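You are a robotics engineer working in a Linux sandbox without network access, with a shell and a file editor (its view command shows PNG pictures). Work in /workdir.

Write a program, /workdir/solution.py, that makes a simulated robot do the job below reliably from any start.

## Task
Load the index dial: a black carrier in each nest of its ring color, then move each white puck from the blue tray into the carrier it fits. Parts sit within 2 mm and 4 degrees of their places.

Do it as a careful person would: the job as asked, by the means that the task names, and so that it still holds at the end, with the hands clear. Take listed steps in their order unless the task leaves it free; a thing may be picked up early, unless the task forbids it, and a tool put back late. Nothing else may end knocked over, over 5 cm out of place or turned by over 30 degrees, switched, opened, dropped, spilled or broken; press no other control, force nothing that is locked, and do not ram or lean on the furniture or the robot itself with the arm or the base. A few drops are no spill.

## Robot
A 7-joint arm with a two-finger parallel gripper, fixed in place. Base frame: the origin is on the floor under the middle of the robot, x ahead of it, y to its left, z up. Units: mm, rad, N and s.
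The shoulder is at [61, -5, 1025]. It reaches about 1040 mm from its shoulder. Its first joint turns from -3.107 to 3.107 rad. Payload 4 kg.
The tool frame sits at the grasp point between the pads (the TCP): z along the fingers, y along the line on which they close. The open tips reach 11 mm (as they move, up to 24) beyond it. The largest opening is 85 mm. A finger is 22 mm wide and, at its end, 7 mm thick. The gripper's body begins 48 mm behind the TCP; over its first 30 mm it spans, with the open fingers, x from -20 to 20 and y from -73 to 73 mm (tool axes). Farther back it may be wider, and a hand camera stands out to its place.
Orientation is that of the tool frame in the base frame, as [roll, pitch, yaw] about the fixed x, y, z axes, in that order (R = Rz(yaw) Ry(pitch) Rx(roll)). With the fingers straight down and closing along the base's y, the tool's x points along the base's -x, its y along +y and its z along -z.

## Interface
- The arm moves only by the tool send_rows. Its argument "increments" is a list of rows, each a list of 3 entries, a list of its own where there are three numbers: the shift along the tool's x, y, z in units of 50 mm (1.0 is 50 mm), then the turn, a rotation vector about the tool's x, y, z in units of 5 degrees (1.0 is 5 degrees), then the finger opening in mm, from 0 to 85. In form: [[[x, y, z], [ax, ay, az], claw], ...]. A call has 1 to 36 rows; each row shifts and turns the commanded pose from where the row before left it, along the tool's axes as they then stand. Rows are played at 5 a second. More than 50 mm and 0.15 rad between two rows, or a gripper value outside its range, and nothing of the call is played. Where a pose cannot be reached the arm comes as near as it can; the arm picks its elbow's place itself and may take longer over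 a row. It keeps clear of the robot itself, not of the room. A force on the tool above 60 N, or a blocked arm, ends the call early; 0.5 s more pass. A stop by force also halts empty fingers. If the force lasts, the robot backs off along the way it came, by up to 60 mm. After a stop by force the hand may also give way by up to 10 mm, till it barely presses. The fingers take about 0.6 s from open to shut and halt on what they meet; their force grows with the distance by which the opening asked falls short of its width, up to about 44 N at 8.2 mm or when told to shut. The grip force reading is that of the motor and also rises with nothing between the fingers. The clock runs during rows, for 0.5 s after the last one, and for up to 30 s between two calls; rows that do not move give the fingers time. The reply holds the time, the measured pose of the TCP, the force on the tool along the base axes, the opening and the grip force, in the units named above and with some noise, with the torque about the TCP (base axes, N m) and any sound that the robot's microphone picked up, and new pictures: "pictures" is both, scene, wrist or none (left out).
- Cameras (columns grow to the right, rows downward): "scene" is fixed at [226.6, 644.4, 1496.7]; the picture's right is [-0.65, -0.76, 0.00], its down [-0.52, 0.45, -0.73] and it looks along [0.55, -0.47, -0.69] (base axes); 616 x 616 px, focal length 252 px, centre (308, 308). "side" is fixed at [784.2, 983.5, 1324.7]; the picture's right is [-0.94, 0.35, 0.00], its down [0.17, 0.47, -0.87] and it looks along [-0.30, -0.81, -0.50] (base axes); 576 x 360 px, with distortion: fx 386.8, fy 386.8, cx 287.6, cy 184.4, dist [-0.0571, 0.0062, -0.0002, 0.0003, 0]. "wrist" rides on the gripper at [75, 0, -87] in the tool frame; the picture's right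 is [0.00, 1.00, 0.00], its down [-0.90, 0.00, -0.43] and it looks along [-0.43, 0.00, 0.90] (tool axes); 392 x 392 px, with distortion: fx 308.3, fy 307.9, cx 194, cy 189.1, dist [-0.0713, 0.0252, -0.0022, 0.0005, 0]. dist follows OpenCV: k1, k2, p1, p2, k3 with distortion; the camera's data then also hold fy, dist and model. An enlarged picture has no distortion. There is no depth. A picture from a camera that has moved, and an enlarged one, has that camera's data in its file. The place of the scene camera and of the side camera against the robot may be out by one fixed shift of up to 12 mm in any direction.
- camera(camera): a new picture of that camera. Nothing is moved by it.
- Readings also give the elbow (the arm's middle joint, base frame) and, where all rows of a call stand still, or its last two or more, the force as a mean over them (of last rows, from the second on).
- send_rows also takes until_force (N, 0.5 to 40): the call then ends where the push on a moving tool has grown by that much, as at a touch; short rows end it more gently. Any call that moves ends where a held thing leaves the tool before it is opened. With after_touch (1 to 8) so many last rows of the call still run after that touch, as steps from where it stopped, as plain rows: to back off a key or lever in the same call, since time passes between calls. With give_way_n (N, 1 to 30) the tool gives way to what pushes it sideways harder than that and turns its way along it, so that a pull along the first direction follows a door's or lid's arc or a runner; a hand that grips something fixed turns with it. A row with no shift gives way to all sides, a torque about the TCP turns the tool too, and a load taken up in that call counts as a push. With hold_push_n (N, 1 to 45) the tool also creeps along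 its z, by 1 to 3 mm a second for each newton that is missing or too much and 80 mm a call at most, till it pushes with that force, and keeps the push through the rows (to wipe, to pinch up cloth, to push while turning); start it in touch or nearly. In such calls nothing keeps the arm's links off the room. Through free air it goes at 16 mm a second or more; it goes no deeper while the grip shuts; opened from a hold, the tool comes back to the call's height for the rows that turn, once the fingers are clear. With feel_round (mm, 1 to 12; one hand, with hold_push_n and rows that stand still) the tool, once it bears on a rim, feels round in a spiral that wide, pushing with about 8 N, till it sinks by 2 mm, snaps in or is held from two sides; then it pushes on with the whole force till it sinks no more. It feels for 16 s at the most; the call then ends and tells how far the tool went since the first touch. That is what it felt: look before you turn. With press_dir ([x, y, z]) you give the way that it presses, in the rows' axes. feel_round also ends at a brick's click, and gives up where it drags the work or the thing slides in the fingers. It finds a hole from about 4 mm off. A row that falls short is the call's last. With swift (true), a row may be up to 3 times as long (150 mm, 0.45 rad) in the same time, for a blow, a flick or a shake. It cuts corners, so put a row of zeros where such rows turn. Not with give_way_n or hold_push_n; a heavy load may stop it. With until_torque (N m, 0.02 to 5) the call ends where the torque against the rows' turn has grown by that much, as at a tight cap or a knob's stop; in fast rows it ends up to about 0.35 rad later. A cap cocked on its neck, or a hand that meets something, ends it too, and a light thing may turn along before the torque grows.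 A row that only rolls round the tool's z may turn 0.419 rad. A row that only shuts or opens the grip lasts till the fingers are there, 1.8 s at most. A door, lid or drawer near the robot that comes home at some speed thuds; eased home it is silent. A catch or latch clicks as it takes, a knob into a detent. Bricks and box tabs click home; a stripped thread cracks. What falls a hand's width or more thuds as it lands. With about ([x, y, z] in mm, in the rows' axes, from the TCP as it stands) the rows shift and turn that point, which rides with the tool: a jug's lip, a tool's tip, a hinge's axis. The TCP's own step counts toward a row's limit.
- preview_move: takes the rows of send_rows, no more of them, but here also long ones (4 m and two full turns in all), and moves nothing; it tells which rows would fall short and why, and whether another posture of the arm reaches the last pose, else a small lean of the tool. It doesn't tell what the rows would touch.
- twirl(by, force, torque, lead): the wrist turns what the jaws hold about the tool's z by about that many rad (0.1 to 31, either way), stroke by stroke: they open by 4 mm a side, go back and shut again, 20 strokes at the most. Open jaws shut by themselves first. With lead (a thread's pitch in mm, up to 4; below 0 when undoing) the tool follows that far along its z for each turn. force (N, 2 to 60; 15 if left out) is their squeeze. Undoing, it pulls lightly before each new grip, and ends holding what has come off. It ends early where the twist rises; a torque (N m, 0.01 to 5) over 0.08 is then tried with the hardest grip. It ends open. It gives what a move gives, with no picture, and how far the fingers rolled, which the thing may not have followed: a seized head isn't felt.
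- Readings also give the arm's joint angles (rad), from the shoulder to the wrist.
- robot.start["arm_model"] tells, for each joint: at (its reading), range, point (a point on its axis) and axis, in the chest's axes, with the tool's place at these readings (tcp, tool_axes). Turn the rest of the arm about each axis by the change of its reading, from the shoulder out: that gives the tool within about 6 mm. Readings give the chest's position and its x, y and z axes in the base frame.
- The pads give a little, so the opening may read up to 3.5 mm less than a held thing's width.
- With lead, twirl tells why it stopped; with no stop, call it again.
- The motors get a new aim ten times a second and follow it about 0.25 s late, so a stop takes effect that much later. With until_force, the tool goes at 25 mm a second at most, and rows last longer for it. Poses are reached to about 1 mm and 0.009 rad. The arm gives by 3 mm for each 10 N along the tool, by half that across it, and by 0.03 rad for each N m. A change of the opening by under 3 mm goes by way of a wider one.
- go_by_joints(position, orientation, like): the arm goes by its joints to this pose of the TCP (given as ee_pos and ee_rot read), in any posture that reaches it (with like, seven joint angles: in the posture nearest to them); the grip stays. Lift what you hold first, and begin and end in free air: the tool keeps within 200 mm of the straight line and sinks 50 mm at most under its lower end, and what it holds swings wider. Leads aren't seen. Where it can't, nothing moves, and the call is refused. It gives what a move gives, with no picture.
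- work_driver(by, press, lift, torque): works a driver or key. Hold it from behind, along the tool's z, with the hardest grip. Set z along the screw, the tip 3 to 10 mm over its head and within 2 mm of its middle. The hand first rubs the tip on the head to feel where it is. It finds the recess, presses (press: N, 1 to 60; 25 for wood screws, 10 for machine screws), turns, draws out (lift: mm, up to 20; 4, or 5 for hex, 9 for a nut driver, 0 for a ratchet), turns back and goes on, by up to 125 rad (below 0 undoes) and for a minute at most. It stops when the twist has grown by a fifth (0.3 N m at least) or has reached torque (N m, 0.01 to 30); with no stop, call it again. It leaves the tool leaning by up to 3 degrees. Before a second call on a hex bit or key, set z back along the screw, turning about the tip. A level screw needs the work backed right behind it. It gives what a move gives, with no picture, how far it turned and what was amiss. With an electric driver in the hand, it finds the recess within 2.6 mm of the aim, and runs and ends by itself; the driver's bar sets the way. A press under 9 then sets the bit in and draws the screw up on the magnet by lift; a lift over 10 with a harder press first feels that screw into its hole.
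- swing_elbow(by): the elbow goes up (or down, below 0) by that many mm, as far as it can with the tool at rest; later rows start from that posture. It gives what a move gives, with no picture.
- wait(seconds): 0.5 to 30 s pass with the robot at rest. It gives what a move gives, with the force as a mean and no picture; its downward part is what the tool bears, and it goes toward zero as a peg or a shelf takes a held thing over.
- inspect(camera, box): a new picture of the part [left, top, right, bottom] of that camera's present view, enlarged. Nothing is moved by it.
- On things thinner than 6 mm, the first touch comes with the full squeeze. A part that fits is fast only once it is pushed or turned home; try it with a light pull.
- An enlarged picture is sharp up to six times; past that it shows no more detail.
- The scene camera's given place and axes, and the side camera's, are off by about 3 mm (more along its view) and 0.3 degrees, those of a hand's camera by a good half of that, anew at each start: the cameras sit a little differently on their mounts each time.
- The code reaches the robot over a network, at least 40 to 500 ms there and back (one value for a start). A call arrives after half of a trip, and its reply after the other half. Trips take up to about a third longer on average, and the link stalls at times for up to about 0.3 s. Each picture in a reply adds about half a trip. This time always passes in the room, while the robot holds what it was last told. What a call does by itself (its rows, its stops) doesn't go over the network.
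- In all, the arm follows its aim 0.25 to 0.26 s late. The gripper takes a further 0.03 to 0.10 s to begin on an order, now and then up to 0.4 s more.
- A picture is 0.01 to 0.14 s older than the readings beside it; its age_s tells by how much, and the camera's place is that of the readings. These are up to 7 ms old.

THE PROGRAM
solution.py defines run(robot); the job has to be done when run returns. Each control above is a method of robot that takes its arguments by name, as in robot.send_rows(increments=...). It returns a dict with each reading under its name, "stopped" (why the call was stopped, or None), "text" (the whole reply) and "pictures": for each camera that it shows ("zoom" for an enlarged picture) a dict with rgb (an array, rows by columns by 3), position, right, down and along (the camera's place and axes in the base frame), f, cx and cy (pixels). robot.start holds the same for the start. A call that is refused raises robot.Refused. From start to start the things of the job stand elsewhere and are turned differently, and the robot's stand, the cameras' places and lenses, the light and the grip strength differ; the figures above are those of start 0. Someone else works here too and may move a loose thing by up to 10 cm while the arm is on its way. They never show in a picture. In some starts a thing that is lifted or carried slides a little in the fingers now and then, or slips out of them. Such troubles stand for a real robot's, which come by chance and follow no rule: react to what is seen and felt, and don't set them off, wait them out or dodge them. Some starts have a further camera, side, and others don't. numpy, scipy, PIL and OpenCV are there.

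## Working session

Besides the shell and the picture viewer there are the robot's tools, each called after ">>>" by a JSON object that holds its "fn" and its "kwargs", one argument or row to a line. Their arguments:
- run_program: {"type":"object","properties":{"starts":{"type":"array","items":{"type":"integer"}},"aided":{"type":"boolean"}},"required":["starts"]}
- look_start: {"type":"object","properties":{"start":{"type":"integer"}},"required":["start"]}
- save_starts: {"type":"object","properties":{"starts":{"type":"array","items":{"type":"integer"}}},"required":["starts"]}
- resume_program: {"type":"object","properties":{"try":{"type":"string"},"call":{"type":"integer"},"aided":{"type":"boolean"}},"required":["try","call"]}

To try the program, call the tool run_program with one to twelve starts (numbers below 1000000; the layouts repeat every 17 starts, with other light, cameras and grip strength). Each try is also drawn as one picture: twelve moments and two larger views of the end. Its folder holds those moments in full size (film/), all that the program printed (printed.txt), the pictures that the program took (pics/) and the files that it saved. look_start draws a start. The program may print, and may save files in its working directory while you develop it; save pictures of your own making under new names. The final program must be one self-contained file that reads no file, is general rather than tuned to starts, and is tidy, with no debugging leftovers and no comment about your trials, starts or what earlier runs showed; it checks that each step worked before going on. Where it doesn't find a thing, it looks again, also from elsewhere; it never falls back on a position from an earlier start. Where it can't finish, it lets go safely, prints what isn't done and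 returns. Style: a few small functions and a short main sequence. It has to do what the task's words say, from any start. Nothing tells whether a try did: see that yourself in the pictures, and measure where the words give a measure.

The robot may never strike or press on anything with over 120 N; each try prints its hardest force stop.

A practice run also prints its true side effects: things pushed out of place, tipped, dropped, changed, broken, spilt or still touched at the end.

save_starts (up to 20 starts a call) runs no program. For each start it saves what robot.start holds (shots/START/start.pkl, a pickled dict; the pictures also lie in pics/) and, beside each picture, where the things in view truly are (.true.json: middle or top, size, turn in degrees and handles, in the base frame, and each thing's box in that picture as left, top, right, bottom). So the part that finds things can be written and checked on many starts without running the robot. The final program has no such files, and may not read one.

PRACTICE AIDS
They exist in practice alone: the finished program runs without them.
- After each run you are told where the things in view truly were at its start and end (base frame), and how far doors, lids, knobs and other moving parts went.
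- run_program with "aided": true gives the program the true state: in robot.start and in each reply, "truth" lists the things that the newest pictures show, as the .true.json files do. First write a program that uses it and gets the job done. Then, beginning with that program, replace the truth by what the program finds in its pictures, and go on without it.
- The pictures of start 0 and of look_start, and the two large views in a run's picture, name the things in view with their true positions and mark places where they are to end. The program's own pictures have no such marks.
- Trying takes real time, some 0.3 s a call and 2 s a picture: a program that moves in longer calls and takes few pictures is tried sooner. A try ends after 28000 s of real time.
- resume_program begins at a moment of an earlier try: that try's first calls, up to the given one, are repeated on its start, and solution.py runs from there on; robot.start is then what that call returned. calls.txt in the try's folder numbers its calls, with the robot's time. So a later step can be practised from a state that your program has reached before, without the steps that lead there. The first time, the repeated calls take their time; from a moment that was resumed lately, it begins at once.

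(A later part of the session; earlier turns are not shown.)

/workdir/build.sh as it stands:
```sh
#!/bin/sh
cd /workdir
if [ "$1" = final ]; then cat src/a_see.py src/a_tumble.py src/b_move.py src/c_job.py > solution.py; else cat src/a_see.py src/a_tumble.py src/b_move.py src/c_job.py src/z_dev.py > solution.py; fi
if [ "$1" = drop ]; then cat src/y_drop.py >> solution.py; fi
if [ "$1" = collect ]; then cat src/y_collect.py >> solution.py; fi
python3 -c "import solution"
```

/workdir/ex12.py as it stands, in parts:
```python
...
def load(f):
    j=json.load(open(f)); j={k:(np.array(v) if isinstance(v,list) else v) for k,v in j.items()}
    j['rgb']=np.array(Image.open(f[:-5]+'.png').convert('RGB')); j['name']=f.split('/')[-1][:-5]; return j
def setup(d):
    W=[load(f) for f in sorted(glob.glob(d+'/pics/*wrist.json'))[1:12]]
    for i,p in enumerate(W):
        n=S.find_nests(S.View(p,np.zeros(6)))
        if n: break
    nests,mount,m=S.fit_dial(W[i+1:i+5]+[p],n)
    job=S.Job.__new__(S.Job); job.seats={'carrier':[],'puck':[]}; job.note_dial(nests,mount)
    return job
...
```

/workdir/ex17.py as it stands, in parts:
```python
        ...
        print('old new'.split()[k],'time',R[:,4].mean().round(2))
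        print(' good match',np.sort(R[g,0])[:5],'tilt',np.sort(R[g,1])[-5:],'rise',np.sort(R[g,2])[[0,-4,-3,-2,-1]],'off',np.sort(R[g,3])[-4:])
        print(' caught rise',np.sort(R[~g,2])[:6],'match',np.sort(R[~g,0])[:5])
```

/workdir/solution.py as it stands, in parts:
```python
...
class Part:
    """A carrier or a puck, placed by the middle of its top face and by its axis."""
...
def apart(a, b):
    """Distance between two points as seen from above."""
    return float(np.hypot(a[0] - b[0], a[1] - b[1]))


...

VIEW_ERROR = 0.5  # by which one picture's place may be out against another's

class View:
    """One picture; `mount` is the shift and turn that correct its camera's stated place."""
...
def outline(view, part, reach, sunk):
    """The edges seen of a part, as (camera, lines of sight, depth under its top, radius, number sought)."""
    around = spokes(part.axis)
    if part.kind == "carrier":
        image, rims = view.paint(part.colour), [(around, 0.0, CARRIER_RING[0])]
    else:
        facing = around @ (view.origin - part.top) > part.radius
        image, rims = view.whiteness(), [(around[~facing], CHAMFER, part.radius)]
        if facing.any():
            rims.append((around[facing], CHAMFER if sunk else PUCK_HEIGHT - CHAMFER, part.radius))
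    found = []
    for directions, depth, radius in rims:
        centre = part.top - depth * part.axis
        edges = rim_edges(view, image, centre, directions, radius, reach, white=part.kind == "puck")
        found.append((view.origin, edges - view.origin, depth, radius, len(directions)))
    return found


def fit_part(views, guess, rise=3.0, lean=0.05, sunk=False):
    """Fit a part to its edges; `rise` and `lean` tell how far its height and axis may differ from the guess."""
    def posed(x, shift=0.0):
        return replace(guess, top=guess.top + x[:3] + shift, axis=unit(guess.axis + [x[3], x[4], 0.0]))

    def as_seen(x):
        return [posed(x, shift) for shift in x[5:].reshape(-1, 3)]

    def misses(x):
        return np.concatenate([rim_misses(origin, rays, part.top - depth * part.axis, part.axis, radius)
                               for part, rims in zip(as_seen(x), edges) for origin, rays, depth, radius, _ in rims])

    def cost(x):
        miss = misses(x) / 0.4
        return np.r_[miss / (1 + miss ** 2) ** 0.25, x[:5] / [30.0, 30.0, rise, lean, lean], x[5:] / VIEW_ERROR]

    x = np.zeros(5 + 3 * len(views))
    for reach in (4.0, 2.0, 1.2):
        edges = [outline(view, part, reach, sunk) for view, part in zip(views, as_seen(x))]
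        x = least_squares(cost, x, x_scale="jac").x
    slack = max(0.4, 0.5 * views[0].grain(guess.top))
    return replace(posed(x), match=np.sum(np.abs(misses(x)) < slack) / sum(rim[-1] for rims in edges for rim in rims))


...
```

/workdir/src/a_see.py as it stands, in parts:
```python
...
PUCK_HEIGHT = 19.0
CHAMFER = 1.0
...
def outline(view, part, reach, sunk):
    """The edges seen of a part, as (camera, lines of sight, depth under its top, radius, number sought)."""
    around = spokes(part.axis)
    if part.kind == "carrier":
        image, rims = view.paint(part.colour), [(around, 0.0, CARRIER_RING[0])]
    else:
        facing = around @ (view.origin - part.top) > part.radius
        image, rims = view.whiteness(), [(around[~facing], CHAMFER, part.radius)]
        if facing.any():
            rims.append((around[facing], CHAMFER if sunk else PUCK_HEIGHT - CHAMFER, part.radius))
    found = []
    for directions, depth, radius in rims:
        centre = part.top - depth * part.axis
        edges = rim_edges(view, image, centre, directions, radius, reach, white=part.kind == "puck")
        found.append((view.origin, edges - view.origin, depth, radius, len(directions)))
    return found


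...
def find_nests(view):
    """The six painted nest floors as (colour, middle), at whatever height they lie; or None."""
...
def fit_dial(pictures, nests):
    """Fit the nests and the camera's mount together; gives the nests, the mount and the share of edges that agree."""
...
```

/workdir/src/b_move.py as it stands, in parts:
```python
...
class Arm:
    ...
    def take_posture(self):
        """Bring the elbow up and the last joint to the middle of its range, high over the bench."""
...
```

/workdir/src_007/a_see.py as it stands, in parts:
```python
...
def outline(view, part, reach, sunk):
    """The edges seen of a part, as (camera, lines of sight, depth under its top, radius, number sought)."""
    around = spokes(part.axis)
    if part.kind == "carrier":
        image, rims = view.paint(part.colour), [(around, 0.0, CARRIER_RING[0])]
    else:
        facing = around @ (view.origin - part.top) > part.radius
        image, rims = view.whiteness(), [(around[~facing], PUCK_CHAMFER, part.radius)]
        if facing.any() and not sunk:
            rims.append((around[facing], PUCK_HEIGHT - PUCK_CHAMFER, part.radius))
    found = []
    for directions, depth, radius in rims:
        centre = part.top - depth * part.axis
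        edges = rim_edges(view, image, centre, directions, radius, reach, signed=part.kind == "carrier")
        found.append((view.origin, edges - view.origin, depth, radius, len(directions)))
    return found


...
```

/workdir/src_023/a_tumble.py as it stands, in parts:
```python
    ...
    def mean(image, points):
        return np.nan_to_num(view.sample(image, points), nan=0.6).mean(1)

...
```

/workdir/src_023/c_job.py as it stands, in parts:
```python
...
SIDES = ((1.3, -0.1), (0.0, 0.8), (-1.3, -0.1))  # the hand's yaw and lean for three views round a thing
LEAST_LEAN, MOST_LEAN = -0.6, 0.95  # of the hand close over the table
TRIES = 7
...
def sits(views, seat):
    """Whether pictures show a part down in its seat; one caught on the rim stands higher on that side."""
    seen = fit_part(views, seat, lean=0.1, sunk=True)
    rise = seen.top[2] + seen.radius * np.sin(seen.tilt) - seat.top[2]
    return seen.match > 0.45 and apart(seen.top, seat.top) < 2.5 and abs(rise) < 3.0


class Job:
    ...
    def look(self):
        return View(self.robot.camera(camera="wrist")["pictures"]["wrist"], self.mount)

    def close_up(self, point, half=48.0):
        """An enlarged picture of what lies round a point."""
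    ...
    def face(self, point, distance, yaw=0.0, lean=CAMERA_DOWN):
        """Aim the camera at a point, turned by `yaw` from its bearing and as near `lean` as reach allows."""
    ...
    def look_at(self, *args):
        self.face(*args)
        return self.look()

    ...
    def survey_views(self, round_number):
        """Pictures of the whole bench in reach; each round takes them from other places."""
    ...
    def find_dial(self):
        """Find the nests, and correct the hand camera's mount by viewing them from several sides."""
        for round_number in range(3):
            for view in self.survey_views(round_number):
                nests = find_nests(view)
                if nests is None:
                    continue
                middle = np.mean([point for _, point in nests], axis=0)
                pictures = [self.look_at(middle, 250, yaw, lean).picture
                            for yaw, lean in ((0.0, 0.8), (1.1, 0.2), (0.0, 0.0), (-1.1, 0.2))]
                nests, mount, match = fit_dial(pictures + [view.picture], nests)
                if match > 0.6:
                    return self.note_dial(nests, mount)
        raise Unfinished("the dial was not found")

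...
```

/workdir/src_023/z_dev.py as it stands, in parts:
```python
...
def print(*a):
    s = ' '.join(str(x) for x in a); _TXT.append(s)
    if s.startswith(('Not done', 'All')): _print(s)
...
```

View /workdir/my/fa.png

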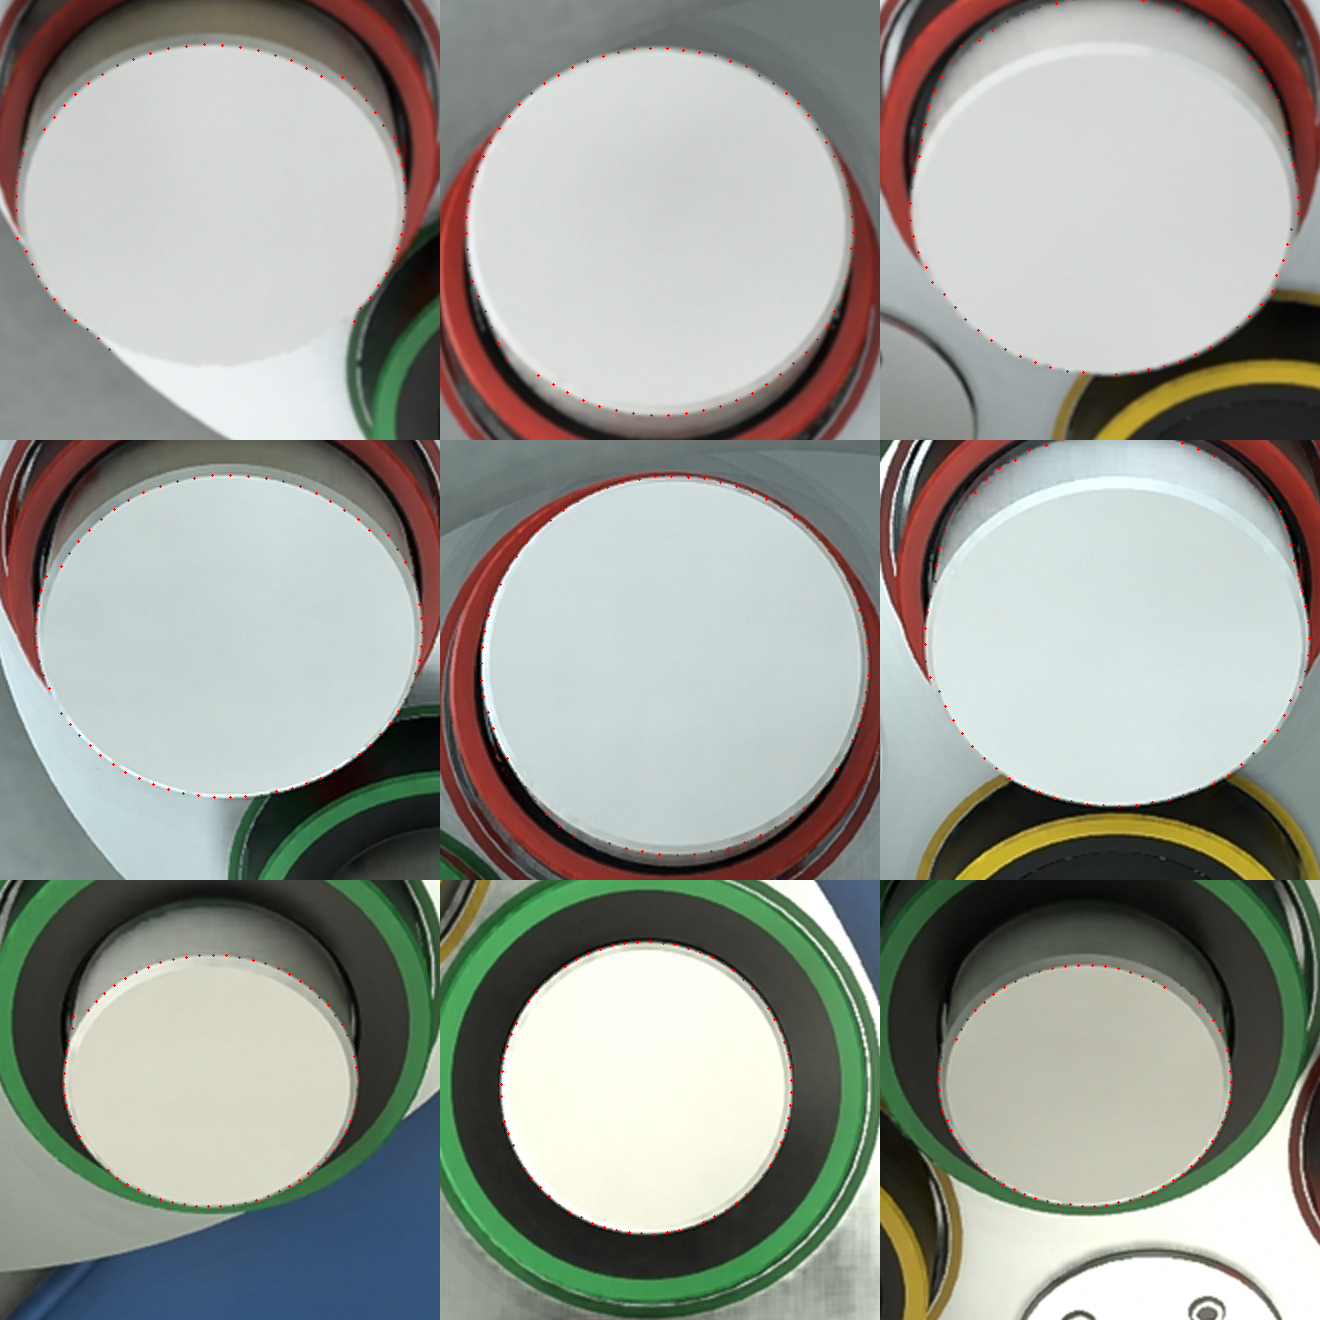

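```bash
cd /workdir && cat > ex19.py <<'E'
from ex17 import *
import types
src=open('solution.py').read()
def variant(err,facing,reach=(4.0,2.0,1.2)):
    s=src.replace('VIEW_ERROR = 0.5','VIEW_ERROR = %g'%err).replace('(4.0, 2.0, 1.2)',str(reach))
    if not facing:
        s=s.replace('if facing.any():','if facing.any() and not sunk:')
    M=types.ModuleType('v'); sys.modules['v']=M; exec(s,M.__dict__); return M
VAR=[(0.01,1),(0.1,1),(0.2,1),(0.01,0),(0.1,0),(0.25,0),(0.5,0)]
def two(a):
    M=variant(*VAR[a]); out=[]
    for _,Z,m,s in D:
        seat=M.Part(**s); seen=M.fit_part([M.View(z,m) for z in Z],seat,lean=0.1,sunk=True)
        out.append((seen.match,np.degrees(seen.tilt),seen.top[2]+seen.radius*np.sin(seen.tilt)-seat.top[2],M.apart(seen.top,seat.top),seen.top[2]-seat.top[2]))
    return np.array(out)
g=np.array([d[0]=='good' for d in D])
for v,R in zip(VAR,Pool(4).map(two,range(len(VAR)))):
    print(v,'good match',np.sort(R[g,0])[:3],'tilt',np.sort(R[g,1])[-3:],'rise',np.sort(R[g,2])[[0,-3,-2,-1]],'z',np.sort(R[g,4])[[0,-2,-1]],'off',np.sort(R[g,3])[-2:])
    print('      caught rise',np.sort(R[~g,2])[:4],'z',np.sort(R[~g,4])[:4])
E
OMP_NUM_THREADS=1 python3 ex19.py
```

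```text
(0.01, 1) good match [0.44 0.45 0.45] tilt [4.91 5.17 8.7 ] rise [-0.35  2.24  2.26  2.38] z [-1.25  0.95  0.98] off [1.99 2.18]
      caught rise [5.1  5.2  5.26 5.36] z [2.43 2.51 2.63 2.66]
(0.1, 1) good match [0.56 0.63 0.67] tilt [3.16 3.81 4.8 ] rise [-0.46  1.59  1.87  1.9 ] z [-0.56  0.98  1.04] off [1.96 2.01]
      caught rise [5.19 5.2  5.25 5.29] z [2.42 2.49 2.6  2.61]
(0.2, 1) good match [0.68 0.69 0.72] tilt [2.9  3.16 3.18] rise [-0.47  1.56  1.8   2.05] z [-0.59  0.99  1.06] off [2.01 2.21]
      caught rise [5.04 5.13 5.2  5.33] z [2.24 2.39 2.47 2.52]
(0.01, 0) good match [0.4  0.54 0.55] tilt [ 8.12  8.87 10.21] rise [-0.35  3.4   3.56  3.96] z [-0.6   0.98  1.01] off [2.4  2.58]
      caught rise [4.51 4.91 5.38 5.67] z [2.45 2.55 2.58 2.59]
(0.1, 0) good match [0.6  0.72 0.74] tilt [4.88 4.97 7.25] rise [-0.46  2.04  2.23  2.71] z [-0.56  0.88  0.89] off [2.07 2.54]
      caught rise [4.51 4.99 5.32 5.61] z [2.45 2.52 2.53 2.56]
(0.25, 0) good match [0.8  0.81 0.84] tilt [2.18 2.34 2.82] rise [-0.52  1.2   1.33  1.34] z [-0.61  0.78  0.86] off [1.96 2.3 ]
      caught rise [4.45 5.08 5.23 5.32] z [2.27 2.43 2.46 2.56]
(0.5, 0) good match [0.8  0.81 0.84] tilt [2.01 2.41 2.87] rise [-0.5   1.22  1.25  1.57] z [-0.58  0.86  0.97] off [1.99 2.15]
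      caught rise [4.43 5.02 5.03 5.07] z [1.84 2.34 2.43 2.46]
```

```bash
cd /workdir && python3 - <<'E'
s=open('src/a_see.py').read()
def rep(a,b):
    global s
    assert s.count(a)==1,a
    s=s.replace(a,b)
rep('VIEW_ERROR = 0.5','VIEW_ERROR = 0.3')
rep('''        if facing.any():
            rims.append((around[facing], CHAMFER if sunk else PUCK_HEIGHT - CHAMFER, part.radius))
''','''        if facing.any() and not sunk:
            rims.append((around[facing], PUCK_HEIGHT - CHAMFER, part.radius))
''')
rep('''    """The edges seen of a part, as (camera, lines of sight, depth under its top, radius, number sought)."""
''','''    """The edges seen of a part, as (camera, lines of sight, depth under its top, radius, number sought).

    Of a carrier that is its ring, of a puck its silhouette; the foot of a `sunk` puck is hidden.
    """
''')
open('src/a_see.py','w').write(s)
s=open('src/c_job.py').read()
rep('seen.match > 0.45 and apart(seen.top, seat.top) < 2.5 and','seen.match > 0.55 and apart(seen.top, seat.top) < 3.5 and')
open('src/c_job.py','w').write(s)
E
./build.sh final; cat > ex20.py <<'E'
from ex12 import *
import pickle
from multiprocessing import Pool
A=pickle.load(open('my/sits023.pkl','rb'))
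def st(V,seat):
    seen=S.fit_part(V,seat,lean=0.1,sunk=True)
    return seen.match,seen.top[2]+seen.radius*np.sin(seen.tilt)-seat.top[2],S.apart(seen.top,seat.top),S.sits(V,seat)
def one(d):
    job=setup(d); out={}
    Z=[load(f) for f in sorted(glob.glob(d+'/pics/*zoom.json'))]
    wide=[S.View(z,job.mount) for z in Z if 420<z['f']<440]
    W=[load(f) for f in sorted(glob.glob(d+'/pics/*wrist.json'))[1:12]]
    i=[k for k,p in enumerate(W) if S.find_nests(S.View(p,np.zeros(6)))][0]
    E=[S.View(p,job.mount) for p in W[i+2:i+5]]
    out['wide carriers']=[st(wide[:3],s) for s in job.seats['carrier']]
    out['wide pucks']=[st(wide[3:],s) for s in job.seats['puck']]
    out['wide no pucks']=[st(wide[:3],s) for s in job.seats['puck']]
    out['wide no carriers']=[st(E,s) for s in job.seats['carrier']]
    out['close no pucks']=[st([S.View(z,m) for z in Zs],S.Part('puck',s['colour'],s['top']+14*S.UP,S.UP)) for dd,n,Zs,m,s in A if dd==d and s['kind']=='carrier']
    return out
O=Pool(4).map(one,sorted(glob.glob('runs/023_*')))
for k in O[0]:
    R=np.array([r for o in O for r in o[k]],float)
    print(k,len(R),'pass',R[:,3].sum(),'match',np.percentile(R[:,0],[0,5,50,95,100]),'rise',R[:,1].min().round(1),R[:,1].max().round(1),'off',R[:,2].max().round(1))
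E
OMP_NUM_THREADS=1 python3 ex20.py; cat src/a_see.py src/a_tumble.py src/b_move.py src/c_job.py > solution.py; cat >> solution.py <<'E'

import pickle
def run(robot):
    job = Job(robot); job.arm.take_posture()
    for view in job.survey_views(0):
        nests = find_nests(view)
        if nests: break
    middle = np.mean([p for _, p in nests], axis=0)
    out = dict(nests=nests, survey=view.picture, views=[])
    for yaw, lean in ((0.0, 0.8), (1.2, 0.8), (1.3, -0.1), (0.0, 0.0), (-1.3, -0.1), (-1.2, 0.8)):
        ok = job.face(middle, 240, yaw, lean); j = job.arm.reading['joint angles']
        a = job.look().picture; b = job.close_up(middle, 100).picture
        robot.wait(seconds=1.0)
        out['views'].append((ok, j, a, b, job.look().picture, job.close_up(middle, 100).picture))
    pickle.dump(out, open('cal.pkl', 'wb'))
E
```

```text
wide carriers 72 pass 72.0 match [0.99 1.   1.   1.   1.  ] rise -1.2 0.3 off 1.3
wide pucks 72 pass 72.0 match [0.79 0.8  0.98 1.   1.  ] rise -0.3 1.1 off 1.5
wide no pucks 72 pass 0.0 match [0.2  0.27 0.38 0.51 0.56] rise -4.6 12.7 off 6.7
wide no carriers 72 pass 0.0 match [0.22 0.23 0.27 0.34 0.38] rise -1.9 14.3 off 3.9
close no pucks 72 pass 1.0 match [0.23 0.25 0.36 0.49 0.55] rise -2.5 10.6 off 4.2
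```

>>> {"fn": "run_program", "kwargs": {
  "starts": [71,69,65,64],
  "aided": true
}}

```text
start 71: the program ran to its end; ended at 57 s after 43 calls; force stops 0; side effects: none; picture: runs/024_start71/film.png
truly, at the start (base frame, mm): small test carrier middle [527.0, 339.0, 804.0], turned -102.0 degrees; small test puck middle [426.0, -120.0, 808.0], turned -58.0 degrees; medium test carrier middle [454.0, 231.0, 804.0], turned 22.0 degrees; medium test puck middle [553.0, -189.0, 808.0], turned 33.0 degrees; large test carrier middle [456.0, 535.0, 804.0], turned -2.0 degrees; large test puck middle [445.0, -49.0, 808.0], turned -85.0 degrees; small test carrier middle [547.0, 428.0, 804.0], turned 88.0 degrees; small test puck middle [547.0, -27.0, 808.0], turned -52.0 degrees; medium test carrier middle [592.0, 246.0, 804.0], turned -37.0 degrees; medium test puck middle [531.0, -114.0, 808.0], turned -85.0 degrees; large test carrier middle [434.0, 343.0, 804.0], turned 11.0 degrees; large test puck middle [459.0, -195.0, 808.0], turned -85.0 degrees; infeed tray middle [491.0, -116.0, 800.0], turned -85.0 degrees; rubber stamp middle [720.0, -210.0, 834.0], turned -90.0 degrees; notepad middle [715.0, -30.0, 799.0], turned -87.0 degrees
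truly, at the end (base frame, mm): small test carrier middle [527.0, 339.0, 804.0], turned -102.0 degrees; small test puck middle [426.0, -120.0, 808.0], turned -58.0 degrees; medium test carrier middle [454.0, 231.0, 804.0], turned 22.0 degrees; medium test puck middle [553.0, -189.0, 808.0], turned 33.0 degrees; large test carrier middle [456.0, 535.0, 804.0], turned -2.0 degrees; large test puck middle [445.0, -49.0, 808.0], turned -85.0 degrees; small test carrier middle [547.0, 428.0, 804.0], turned 88.0 degrees; small test puck middle [547.0, -27.0, 808.0], turned -52.0 degrees; medium test carrier middle [592.0, 246.0, 804.0], turned -37.0 degrees; medium test puck middle [531.0, -114.0, 808.0], turned -85.0 degrees; large test carrier middle [434.0, 343.0, 804.0], turned 11.0 degrees; large test puck middle [459.0, -195.0, 808.0], turned -85.0 degrees; infeed tray middle [491.0, -116.0, 800.0], turned -85.0 degrees; notepad middle [715.0, -30.0, 799.0], turned -87.0 degrees; ring gauge middle [705.0, 430.0, 802.0], turned -90.0 degrees; puck middle [873.0, 186.0, 808.0], turned -90.0 degrees
truly, parts that move: bench scale tare button slides from 0 (shut) to 2 (open) mm: -0 at the start, -0 to -0 on the way, -0 at the end

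start 69: the program ran to its end; ended at 62 s after 45 calls; force stops 0; side effects: none; picture: runs/024_start69/film.png
truly, at the start (base frame, mm): small test carrier middle [670.0, 27.0, 804.0], turned -125.0 degrees; small test puck middle [488.0, -339.0, 808.0], turned -92.0 degrees; medium test carrier middle [541.0, 96.0, 804.0], turned 44.0 degrees; medium test puck middle [551.0, -407.0, 808.0], turned 16.0 degrees; large test carrier middle [515.0, 206.0, 804.0], turned -78.0 degrees; large test puck middle [502.0, -264.0, 808.0], turned 121.0 degrees; small test carrier middle [540.0, 331.0, 804.0], turned -67.0 degrees; small test puck middle [570.0, -268.0, 808.0], turned -92.0 degrees; medium test carrier middle [615.0, 202.0, 804.0], turned -140.0 degrees; medium test puck middle [568.0, -341.0, 808.0], turned -92.0 degrees; large test carrier middle [444.0, 27.0, 804.0], turned -167.0 degrees; large test puck middle [486.0, -412.0, 808.0], turned -92.0 degrees; infeed tray middle [528.0, -338.0, 800.0], turned -92.0 degrees
truly, at the end (base frame, mm): small test carrier middle [670.0, 27.0, 804.0], turned -125.0 degrees; small test puck middle [488.0, -339.0, 808.0], turned -92.0 degrees; medium test carrier middle [541.0, 96.0, 804.0], turned 44.0 degrees; medium test puck middle [551.0, -407.0, 808.0], turned 16.0 degrees; large test carrier middle [515.0, 206.0, 804.0], turned -78.0 degrees; large test puck middle [502.0, -264.0, 808.0], turned 121.0 degrees; small test carrier middle [540.0, 331.0, 804.0], turned -67.0 degrees; small test puck middle [570.0, -268.0, 808.0], turned -92.0 degrees; medium test carrier middle [615.0, 202.0, 804.0], turned -140.0 degrees; medium test puck middle [568.0, -341.0, 808.0], turned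 -92.0 degrees; large test carrier middle [444.0, 27.0, 804.0], turned -167.0 degrees; large test puck middle [486.0, -412.0, 808.0], turned -92.0 degrees; notepad middle [765.0, -230.0, 799.0], turned -87.0 degrees; infeed tray middle [528.0, -338.0, 800.0], turned -92.0 degrees; ring gauge middle [755.0, 230.0, 802.0], turned -90.0 degrees; puck middle [923.0, -14.0, 808.0], turned -90.0 degrees
truly, parts that move: bench scale tare button slides from 0 (shut) to 2 (open) mm: -0 at the start, -0 to -0 on the way, -0 at the end

start 65: the program ran to its end; ended at 66 s after 43 calls; force stops 0; side effects: none; picture: runs/024_start65/film.png
truly, at the start (base frame, mm): small test carrier middle [429.0, 79.0, 804.0], turned 8.0 degrees; small test puck middle [426.0, -317.0, 808.0], turned -86.0 degrees; medium test carrier middle [347.0, 155.0, 804.0], turned 11.0 degrees; medium test puck middle [511.0, -384.0, 808.0], turned -86.0 degrees; large test carrier middle [581.0, 44.0, 804.0], turned 21.0 degrees; large test puck middle [402.0, -242.0, 808.0], turned -144.0 degrees; small test carrier middle [516.0, 326.0, 804.0], turned 26.0 degrees; small test puck middle [514.0, -220.0, 808.0], turned 5.0 degrees; medium test carrier middle [567.0, 136.0, 804.0], turned 95.0 degrees; medium test puck middle [483.0, -292.0, 808.0], turned 9.0 degrees; large test carrier middle [454.0, 167.0, 804.0], turned -161.0 degrees; large test puck middle [431.0, -390.0, 808.0], turned -86.0 degrees; infeed tray middle [465.0, -312.0, 800.0], turned -86.0 degrees
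truly, at the end (base frame, mm): small test carrier middle [429.0, 79.0, 804.0], turned 8.0 degrees; small test puck middle [426.0, -317.0, 808.0], turned -86.0 degrees; medium test carrier middle [347.0, 155.0, 804.0], turned 11.0 degrees; medium test puck middle [511.0, -384.0, 808.0], turned -86.0 degrees; large test carrier middle [581.0, 44.0, 804.0], turned 21.0 degrees; large test puck middle [402.0, -242.0, 808.0], turned -144.0 degrees; small test carrier middle [516.0, 326.0, 804.0], turned 26.0 degrees; small test puck middle [514.0, -220.0, 808.0], turned 5.0 degrees; medium test carrier middle [567.0, 136.0, 804.0], turned 95.0 degrees; medium test puck middle [483.0, -292.0, 808.0], turned 9.0 degrees; large test carrier middle [454.0, 167.0, 804.0], turned -161.0 degrees; large test puck middle [431.0, -390.0, 808.0], turned -86.0 degrees; notepad middle [665.0, -180.0, 799.0], turned -87.0 degrees; infeed tray middle [465.0, -312.0, 800.0], turned -86.0 degrees; ring gauge middle [655.0, 280.0, 802.0], turned -90.0 degrees; puck middle [823.0, 36.0, 808.0], turned -90.0 degrees
truly, parts that move: bench scale tare button slides from 0 (shut) to 2 (open) mm: -0 at the start, -0 to -0 on the way, -0 at the end

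start 64: the program ran to its end; ended at 60 s after 45 calls; force stops 0; side effects: none; picture: runs/024_start64/film.png
truly, at the start (base frame, mm): small test carrier middle [631.0, 81.0, 804.0], turned 147.0 degrees; small test puck middle [621.0, -263.0, 808.0], turned -77.0 degrees; medium test carrier middle [745.0, 91.0, 804.0], turned -149.0 degrees; medium test puck middle [715.0, -318.0, 808.0], turned -77.0 degrees; large test carrier middle [570.0, 303.0, 804.0], turned 22.0 degrees; large test puck middle [605.0, -192.0, 808.0], turned -77.0 degrees; small test carrier middle [730.0, 274.0, 804.0], turned -1.0 degrees; small test puck middle [695.0, -165.0, 808.0], turned 32.0 degrees; medium test carrier middle [609.0, 208.0, 804.0], turned 168.0 degrees; medium test puck middle [699.0, -246.0, 808.0], turned -77.0 degrees; large test carrier middle [659.0, 402.0, 804.0], turned -46.0 degrees; large test puck middle [637.0, -335.0, 808.0], turned -77.0 degrees
truly, at the end (base frame, mm): small test carrier middle [631.0, 81.0, 804.0], turned 147.0 degrees; small test puck middle [621.0, -263.0, 808.0], turned -77.0 degrees; medium test carrier middle [745.0, 91.0, 804.0], turned -149.0 degrees; medium test puck middle [715.0, -318.0, 808.0], turned -77.0 degrees; large test carrier middle [570.0, 303.0, 804.0], turned 22.0 degrees; large test puck middle [605.0, -192.0, 808.0], turned -77.0 degrees; small test carrier middle [730.0, 274.0, 804.0], turned -1.0 degrees; small test puck middle [695.0, -165.0, 808.0], turned 32.0 degrees; medium test carrier middle [609.0, 208.0, 804.0], turned 168.0 degrees; medium test puck middle [699.0, -246.0, 808.0], turned -77.0 degrees; large test carrier middle [659.0, 402.0, 804.0], turned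 -46.0 degrees; large test puck middle [637.0, -335.0, 808.0], turned -77.0 degrees; infeed tray middle [659.0, -252.0, 800.0], turned -77.0 degrees; notepad middle [865.0, -180.0, 799.0], turned -87.0 degrees; ring gauge middle [855.0, 280.0, 802.0], turned -90.0 degrees; puck middle [1023.0, 36.0, 808.0], turned -90.0 degrees
truly, parts that move: bench scale tare button slides from 0 (shut) to 2 (open) mm: -0 at the start, -0 to -0 on the way, -0 at the end
```

```bash
cd /workdir && sed -i 's/seen.match > 0.55 and apart(seen.top, seat.top) < 3.5/seen.match > 0.67 and apart(seen.top, seat.top) < 3.5/' src/c_job.py && ./build.sh final && cat > ex21.py <<'E'
import glob,pickle,numpy as np, solution as S
np.set_printoptions(precision=2,suppress=True,linewidth=200)
for f in sorted(glob.glob('runs/024_*/cal.pkl')):
    o=pickle.load(open(f,'rb')); print(f)
    for v in o['views']: print('    ',v[0],np.array(v[1]),np.array(v[2]['along']),'moved',np.array(v[4]['position'])-v[2]['position'])
    for name,k,idx in (('first wide',2,range(6)),('first zoom',3,range(6)),('late wide',4,range(6)),('late zoom',5,range(6)),('old-like',2,(0,2,3,4)),('old-like late',4,(0,2,3,4)),('sides zoom',3,(1,2,4,5))):
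        n,m,mm=S.fit_dial([o['views'][i][k] for i in idx]+([o['survey']] if k%2==0 else []),o['nests'])
        print('  %-14s'%name,np.mean([q for _,q in n],0),m[:3],m[3:]*1000,round(mm,2))
E
OMP_NUM_THREADS=1 python3 ex21.py
```

```text
runs/024_start64/cal.pkl
     True [-0.14  0.34 -0.07  2.27 -0.1  -0.27  0.1 ] [ 0.35 -0.03 -0.94] moved [0.2 0.2 0.2]
     True [-1.15  1.34 -1.57  1.34  0.67  1.16  1.04] [ 0.15  0.31 -0.94] moved [ 0.1  0.2 -0.2]
     True [-0.06  0.83 -0.21  0.91  0.25  1.46  1.09] [-0.18 -0.49 -0.85] moved [-0.1  0.  -0.2]
     True [-0.08  0.83  0.02  0.88 -0.02  1.43  0.01] [-0.43  0.04 -0.9 ] moved [-0.1  0.1 -0.2]
     True [-0.1   0.82  0.25  0.94 -0.28  1.45 -1.07] [-0.09  0.51 -0.85] moved [ 0.1  0.  -0.1]
     True [ 0.78  0.85  0.67  1.39  0.36  1.06 -1.76] [ 0.1  -0.33 -0.94] moved [ 0.  -0.2  0. ]
  first wide     [653.37 -51.98 827.16] [ 0.59 -1.68 -0.5 ] [-0.35  2.36 -2.52] 1.0
  first zoom     [653.38 -51.98 827.19] [ 0.38 -1.67 -0.51] [-0.79  2.   -4.75] 1.0
  late wide      [653.37 -51.98 827.23] [ 0.53 -1.65 -0.59] [-0.5   2.11 -2.28] 1.0
  late zoom      [653.36 -52.   827.24] [ 0.39 -1.72 -0.59] [-0.69  2.05 -5.27] 1.0
  old-like       [653.4  -51.93 827.05] [ 0.58 -1.71 -0.42] [-0.51  2.17 -1.42] 1.0
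  old-like late  [653.36 -51.96 827.19] [ 0.6  -1.66 -0.56] [-0.52  2.21 -1.73] 1.0
  sides zoom     [653.38 -51.97 827.24] [ 0.4  -1.8  -0.56] [-0.21  2.06 -3.76] 1.0
runs/024_start65/cal.pkl
     True [-0.06  0.1   0.08  2.1  -0.02  0.64  0.04] [-0.14  0.02 -0.99] moved [0.  0.1 0.2]
     True [-1.18  0.54 -0.41  1.94 -0.64  1.06  2.29] [ 0.17  0.3  -0.94] moved [0. 0. 0.]
     True [-0.02  0.37 -0.08  1.73  0.14  1.09  1.04] [-0.2  -0.48 -0.85] moved [ 0.  -0.1  0.1]
     True [ 0.    0.36  0.19  1.71 -0.08  1.07  0.08] [-0.43  0.06 -0.9 ] moved [-0.1  0.1  0.1]
     True [ 0.04  0.38  0.46  1.74 -0.28  1.12 -0.9 ] [-0.07  0.51 -0.86] moved [ 0.   0.  -0.1]
     True [ 1.24  0.62  0.89  1.98  0.4   0.94 -2.01] [ 0.08 -0.34 -0.94] moved [ 0.  -0.1  0.1]
  first wide     [453.65 -51.42 827.46] [ 0.11  1.69 -0.52] [-1.91 -2.12 -3.62] 1.0
  first zoom     [453.65 -51.41 827.52] [ 0.24  1.33 -0.5 ] [-1.13 -1.07 -4.34] 1.0
  late wide      [453.64 -51.43 827.53] [ 0.16  1.68 -0.59] [-1.91 -1.95 -3.34] 1.0
  late zoom      [453.65 -51.41 827.47] [ 0.27  1.38 -0.5 ] [-1.37 -1.   -4.43] 1.0
  old-like       [453.66 -51.52 827.82] [ 0.22  2.2  -0.92] [-3.37 -2.05 -3.51] 1.0
  old-like late  [453.65 -51.51 827.8 ] [ 0.25  2.07 -0.89] [-3.02 -1.89 -3.35] 1.0
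  sides zoom     [453.63 -51.4  827.48] [ 0.28  1.33 -0.51] [-1.2  -0.91 -4.68] 1.0
runs/024_start69/cal.pkl
     True [-0.11  0.18  0.11  2.18 -0.11  0.24  0.1 ] [ 0.1  -0.02 -0.99] moved [0.1 0.  0.2]
     True [-1.39  0.9  -1.04  1.65 -0.07  0.92  1.62] [ 0.19  0.29 -0.94] moved [0.  0.1 0. ]
     True [-0.17  0.6  -0.17  1.34  0.2   1.25  1.06] [-0.24 -0.46 -0.85] moved [-0.1  0.1  0.2]
     True [-0.14  0.59  0.11  1.32 -0.07  1.23  0.05] [-0.42  0.08 -0.9 ] moved [ 0.1  0.  -0.1]
     True [-0.11  0.61  0.39  1.35 -0.32  1.28 -0.96] [-0.04  0.52 -0.86] moved [ 0.1 -0.1  0. ]
     True [ 0.89  0.74  0.81  1.69  0.35  0.97 -1.84] [ 0.06 -0.34 -0.94] moved [ 0.  -0.2  0. ]
  first wide     [ 554.11 -102.24  827.26] [ 1.16 -0.21  0.78] [0.06 0.15 0.8 ] 1.0
  first zoom     [ 554.11 -102.25  827.23] [0.85 0.1  0.82] [-1.62 -0.53 -1.23] 1.0
  late wide      [ 554.11 -102.25  827.24] [ 1.21 -0.1   0.82] [-0.25  0.34 -1.2 ] 1.0
  late zoom      [ 554.1  -102.28  827.3 ] [0.86 0.13 0.76] [-1.77 -0.56 -0.62] 1.0
  old-like       [ 554.19 -102.21  827.15] [ 1.26 -0.34  0.87] [ 0.24  0.62 -0.3 ] 1.0
  old-like late  [ 554.2  -102.24  827.12] [ 1.32 -0.23  0.95] [-0.05  0.74 -1.04] 1.0
  sides zoom     [ 554.11 -102.26  827.27] [ 0.92 -0.03  0.76] [-1.09 -0.23 -1.64] 0.99
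runs/024_start71/cal.pkl
     True [ 0.12  0.12 -0.11  2.16  0.04  0.41 -0.04] [ 0. -0. -1.] moved [0.  0.  0.1]
     True [-1.02  0.77 -0.92  1.79 -0.27  0.92  1.84] [ 0.05  0.34 -0.94] moved [0.  0.1 0.1]
     True [ 0.04  0.53 -0.5   1.52  0.35  1.21  0.9 ] [-0.03 -0.51 -0.86] moved [ 0.  -0.1  0.1]
     True [ 0.08  0.49 -0.2   1.51  0.1   1.15 -0.09] [-0.42 -0.09 -0.9 ] moved [ 0.   0.  -0.1]
     True [ 0.13  0.48  0.09  1.53 -0.14  1.18 -1.07] [-0.24  0.46 -0.85] moved [ 0.   0.  -0.1]
     True [ 1.11  0.56  0.32  1.83  0.69  1.1  -2.23] [ 0.19 -0.29 -0.94] moved [ 0.1 -0.2  0.1]
  first wide     [503.4   97.66 827.32] [-1.15  1.    1.54] [-1.9  -3.04 -1.92] 1.0
  first zoom     [503.41  97.61 827.3 ] [-1.03  0.87  1.6 ] [-2.05 -2.21 -1.13] 1.0
  late wide      [503.38  97.65 827.35] [-1.12  0.91  1.54] [-1.58 -2.91 -0.79] 1.0
  late zoom      [503.38  97.62 827.38] [-1.03  0.96  1.54] [-2.2  -2.16 -1.09] 1.0
  old-like       [503.42  97.6  827.38] [-0.97  1.04  1.5 ] [-1.98 -2.64 -0.58] 1.0
  old-like late  [503.4   97.59 827.22] [-0.97  0.74  1.66] [-1.13 -2.58  0.34] 1.0
  sides zoom     [503.41  97.61 827.35] [-1.01  0.86  1.59] [-1.97 -2.14 -1.93] 1.0
```

```bash
cd /workdir && python3 - <<'E'
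s=open('src/c_job.py').read()
def rep(a,b):
    global s
    assert s.count(a)==1,a
    s=s.replace(a,b)
rep('''                pictures = [self.look_at(middle, 250, yaw, lean).picture
                            for yaw, lean in ((0.0, 0.8), (1.1, 0.2), (0.0, 0.0), (-1.1, 0.2))]
''','''                pictures = [self.look_at(middle, 240, yaw, lean).picture for yaw, lean in DIAL_SIDES]
''')
rep('''LEAST_LEAN, MOST_LEAN''','''DIAL_SIDES = ((0.0, 0.8), (1.1, 0.45), (1.3, -0.1), (0.0, 0.0), (-1.3, -0.1), (-1.1, 0.45))
LEAST_LEAN, MOST_LEAN''') if s.count('LEAST_LEAN, MOST_LEAN')==1 else None
open('src/c_job.py','w').write(s)
E
grep -n "DIAL_SIDES" src/c_job.py; sed -i 's/^DROP_SEED, DROP_P, .*/DROP_SEED, DROP_P, DROP_KINDS, DROP_NEAR, DROP_PACE = 3, 0.5, ("carrier", "puck"), 150, 25.0/' src/y_drop.py; ./build.sh drop
```

```text
9:DIAL_SIDES = ((0.0, 0.8), (1.1, 0.45), (1.3, -0.1), (0.0, 0.0), (-1.3, -0.1), (-1.1, 0.45))
134:                pictures = [self.look_at(middle, 240, yaw, lean).picture for yaw, lean in DIAL_SIDES]
```

>>> {"fn": "run_program", "kwargs": {
  "starts": [71,69,65,64],
  "aided": true
}}

```text
start 71: the program ran to its end; ended at 1233 s after 668 calls; force stops 0; side effects: none; picture: runs/025_start71/film.png
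truly, at the start (base frame, mm): small test carrier middle [527.0, 339.0, 804.0], turned -102.0 degrees; small test puck middle [426.0, -120.0, 808.0], turned -58.0 degrees; medium test carrier middle [454.0, 231.0, 804.0], turned 22.0 degrees; medium test puck middle [553.0, -189.0, 808.0], turned 33.0 degrees; large test carrier middle [456.0, 535.0, 804.0], turned -2.0 degrees; large test puck middle [445.0, -49.0, 808.0], turned -85.0 degrees; small test carrier middle [547.0, 428.0, 804.0], turned 88.0 degrees; small test puck middle [547.0, -27.0, 808.0], turned -52.0 degrees; medium test carrier middle [592.0, 246.0, 804.0], turned -37.0 degrees; medium test puck middle [531.0, -114.0, 808.0], turned -85.0 degrees; large test carrier middle [434.0, 343.0, 804.0], turned 11.0 degrees; large test puck middle [459.0, -195.0, 808.0], turned -85.0 degrees; infeed tray middle [491.0, -116.0, 800.0], turned -85.0 degrees; rubber stamp middle [720.0, -210.0, 834.0], turned -90.0 degrees; notepad middle [715.0, -30.0, 799.0], turned -87.0 degrees
truly, at the end (base frame, mm): small test carrier middle [505.0, 32.0, 836.0], turned -91.0 degrees; small test puck middle [505.0, 163.0, 849.0], turned 28.0 degrees; medium test carrier middle [447.0, 132.0, 836.0], turned 45.0 degrees; medium test puck middle [561.0, 65.0, 849.0], turned 106.0 degrees; large test carrier middle [561.0, 131.0, 836.0], turned -100.0 degrees; large test puck middle [561.0, 131.0, 849.0], turned -40.0 degrees; small test carrier middle [505.0, 163.0, 836.0], turned 46.0 degrees; small test puck middle [505.0, 32.0, 849.0], turned 169.0 degrees; medium test carrier middle [561.0, 65.0, 836.0], turned 117.0 degrees; medium test puck middle [447.0, 131.0, 849.0], turned -12.0 degrees; large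 test carrier middle [447.0, 65.0, 836.0], turned -178.0 degrees; large test puck middle [446.0, 64.0, 849.0], turned -59.0 degrees; infeed tray middle [491.0, -116.0, 800.0], turned -85.0 degrees; notepad middle [715.0, -30.0, 799.0], turned -87.0 degrees; rubber stamp middle [720.0, -210.0, 834.0], turned -90.0 degrees; bench scale tare button middle [854.0, -65.0, 814.0], slid to -0.0 (shut 0.0, open 2.0)
truly, parts that move: bench scale tare button slides from 0 (shut) to 2 (open) mm: -0 at the start, -0 to -0 on the way, -0 at the end

start 69: the program ran to its end; ended at 731 s after 437 calls; force stops 0; side effects: test carrier on the floor; picture: runs/025_start69/film.png
truly, at the start (base frame, mm): small test carrier middle [670.0, 27.0, 804.0], turned -125.0 degrees; small test puck middle [488.0, -339.0, 808.0], turned -92.0 degrees; medium test carrier middle [541.0, 96.0, 804.0], turned 44.0 degrees; medium test puck middle [551.0, -407.0, 808.0], turned 16.0 degrees; large test carrier middle [515.0, 206.0, 804.0], turned -78.0 degrees; large test puck middle [502.0, -264.0, 808.0], turned 121.0 degrees; small test carrier middle [540.0, 331.0, 804.0], turned -67.0 degrees; small test puck middle [570.0, -268.0, 808.0], turned -92.0 degrees; medium test carrier middle [615.0, 202.0, 804.0], turned -140.0 degrees; medium test puck middle [568.0, -341.0, 808.0], turned -92.0 degrees; large test carrier middle [444.0, 27.0, 804.0], turned -167.0 degrees; large test puck middle [486.0, -412.0, 808.0], turned -92.0 degrees; infeed tray middle [528.0, -338.0, 800.0], turned -92.0 degrees
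truly, at the end (base frame, mm): small test carrier middle [554.0, -169.0, 836.0], turned -140.0 degrees; small test puck middle [488.0, -339.0, 808.0], turned -92.0 degrees; medium test carrier middle [612.0, -136.0, 836.0], turned 83.0 degrees; medium test puck middle [551.0, -407.0, 808.0], turned 16.0 degrees; large test carrier middle [497.0, -136.0, 836.0], turned 138.0 degrees; large test puck middle [502.0, -264.0, 808.0], turned 121.0 degrees; small test carrier middle [555.0, -36.0, 836.0], turned -99.0 degrees; small test puck middle [570.0, -268.0, 808.0], turned -92.0 degrees; medium test carrier middle [497.0, -69.0, 836.0], turned -110.0 degrees; medium test puck middle [568.0, -341.0, 808.0], turned -92.0 degrees; large test carrier middle [304.0, 48.0, 9.0], turned -68.0 degrees; large test puck middle [486.0, -412.0, 808.0], turned -92.0 degrees; infeed tray middle [528.0, -338.0, 800.0], turned -92.0 degrees; notepad middle [765.0, -230.0, 799.0], turned -87.0 degrees; rubber stamp middle [770.0, -410.0, 834.0], turned -90.0 degrees; bench scale tare button middle [904.0, -265.0, 814.0], slid to -0.0 (shut 0.0, open 2.0)
truly, parts that move: bench scale tare button slides from 0 (shut) to 2 (open) mm: -0 at the start, -0 to -0 on the way, -0 at the end; emergency stop knob slides from 0 (shut) to 8 (open) mm: 0 at the start, 0 to 0 on the way, 0 at the end
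Not done: not every carrier could be found and seated. Not seated: red carrier, green puck, yellow puck, red puck, red puck, yellow puck, green puck.

start 65: the program ran to its end; ended at 2305 s after 1108 calls; force stops 0; side effects: none; picture: runs/025_start65/film.png
truly, at the start (base frame, mm): small test carrier middle [429.0, 79.0, 804.0], turned 8.0 degrees; small test puck middle [426.0, -317.0, 808.0], turned -86.0 degrees; medium test carrier middle [347.0, 155.0, 804.0], turned 11.0 degrees; medium test puck middle [511.0, -384.0, 808.0], turned -86.0 degrees; large test carrier middle [581.0, 44.0, 804.0], turned 21.0 degrees; large test puck middle [402.0, -242.0, 808.0], turned -144.0 degrees; small test carrier middle [516.0, 326.0, 804.0], turned 26.0 degrees; small test puck middle [514.0, -220.0, 808.0], turned 5.0 degrees; medium test carrier middle [567.0, 136.0, 804.0], turned 95.0 degrees; medium test puck middle [483.0, -292.0, 808.0], turned 9.0 degrees; large test carrier middle [454.0, 167.0, 804.0], turned -161.0 degrees; large test puck middle [431.0, -390.0, 808.0], turned -86.0 degrees; infeed tray middle [465.0, -312.0, 800.0], turned -86.0 degrees
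truly, at the end (base frame, mm): small test carrier middle [454.0, -118.0, 836.0], turned 136.0 degrees; small test puck middle [455.0, 14.0, 849.0], turned -45.0 degrees; medium test carrier middle [396.0, -19.0, 836.0], turned -154.0 degrees; medium test puck middle [512.0, -85.0, 849.0], turned 135.0 degrees; large test carrier middle [511.0, -19.0, 836.0], turned -169.0 degrees; large test puck middle [512.0, -18.0, 849.0], turned 150.0 degrees; small test carrier middle [454.0, 14.0, 836.0], turned -29.0 degrees; small test puck middle [455.0, -118.0, 849.0], turned 142.0 degrees; medium test carrier middle [512.0, -85.0, 836.0], turned -132.0 degrees; medium test puck middle [396.0, -20.0, 849.0], turned 104.0 degrees; large test carrier middle [397.0, -86.0, 836.0], turned 100.0 degrees; large test puck middle [396.0, -86.0, 849.0], turned 67.0 degrees; notepad middle [665.0, -180.0, 799.0], turned -87.0 degrees; infeed tray middle [465.0, -312.0, 800.0], turned -86.0 degrees; ring gauge middle [655.0, 280.0, 802.0], turned -90.0 degrees; puck middle [823.0, 36.0, 808.0], turned -90.0 degrees
truly, parts that move: bench scale tare button slides from 0 (shut) to 2 (open) mm: -0 at the start, -0 to -0 on the way, -0 at the end; emergency stop knob slides from 0 (shut) to 8 (open) mm: 0 at the start, 0 to 0 on the way, 0 at the end; read button slides from 0 (shut) to 4 (open) mm: -0 at the start, -0 to -0 on the way, -0 at the end; zero button slides from 0 (shut) to 4 (open) mm: -0 at the start, -0 to -0 on the way, -0 at the end; jog button slides from 0 (shut) to 4 (open) mm: -0 at the start, -0 to -0 on the way, -0 at the end

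start 64: the program ran to its end; ended at 1286 s after 728 calls; force stops 0; side effects: none; picture: runs/025_start64/film.png
truly, at the start (base frame, mm): small test carrier middle [631.0, 81.0, 804.0], turned 147.0 degrees; small test puck middle [621.0, -263.0, 808.0], turned -77.0 degrees; medium test carrier middle [745.0, 91.0, 804.0], turned -149.0 degrees; medium test puck middle [715.0, -318.0, 808.0], turned -77.0 degrees; large test carrier middle [570.0, 303.0, 804.0], turned 22.0 degrees; large test puck middle [605.0, -192.0, 808.0], turned -77.0 degrees; small test carrier middle [730.0, 274.0, 804.0], turned -1.0 degrees; small test puck middle [695.0, -165.0, 808.0], turned 32.0 degrees; medium test carrier middle [609.0, 208.0, 804.0], turned 168.0 degrees; medium test puck middle [699.0, -246.0, 808.0], turned -77.0 degrees; large test carrier middle [659.0, 402.0, 804.0], turned -46.0 degrees; large test puck middle [637.0, -335.0, 808.0], turned -77.0 degrees
truly, at the end (base frame, mm): small test carrier middle [654.0, -118.0, 836.0], turned 158.0 degrees; small test puck middle [653.0, 14.0, 849.0], turned -55.0 degrees; medium test carrier middle [710.0, -85.0, 836.0], turned -96.0 degrees; medium test puck middle [711.0, -85.0, 849.0], turned 38.0 degrees; large test carrier middle [596.0, -86.0, 836.0], turned -52.0 degrees; large test puck middle [711.0, -19.0, 849.0], turned -12.0 degrees; small test carrier middle [654.0, 14.0, 836.0], turned -38.0 degrees; small test puck middle [654.0, -119.0, 849.0], turned 88.0 degrees; medium test carrier middle [597.0, -18.0, 836.0], turned 141.0 degrees; medium test puck middle [597.0, -18.0, 849.0], turned 3.0 degrees; large test carrier middle [711.0, -19.0, 836.0], turned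 100.0 degrees; large test puck middle [597.0, -86.0, 849.0], turned 18.0 degrees; infeed tray middle [659.0, -252.0, 800.0], turned -77.0 degrees; notepad middle [865.0, -180.0, 799.0], turned -87.0 degrees; ring gauge middle [855.0, 280.0, 802.0], turned -90.0 degrees; puck middle [1023.0, 36.0, 808.0], turned -90.0 degrees
truly, parts that move: bench scale tare button slides from 0 (shut) to 2 (open) mm: -0 at the start, -0 to -0 on the way, -0 at the end; zero button slides from 0 (shut) to 4 (open) mm: -0 at the start, -0 to -0 on the way, -0 at the end; read button slides from 0 (shut) to 4 (open) mm: -0 at the start, -0 to -0 on the way, -0 at the end
```

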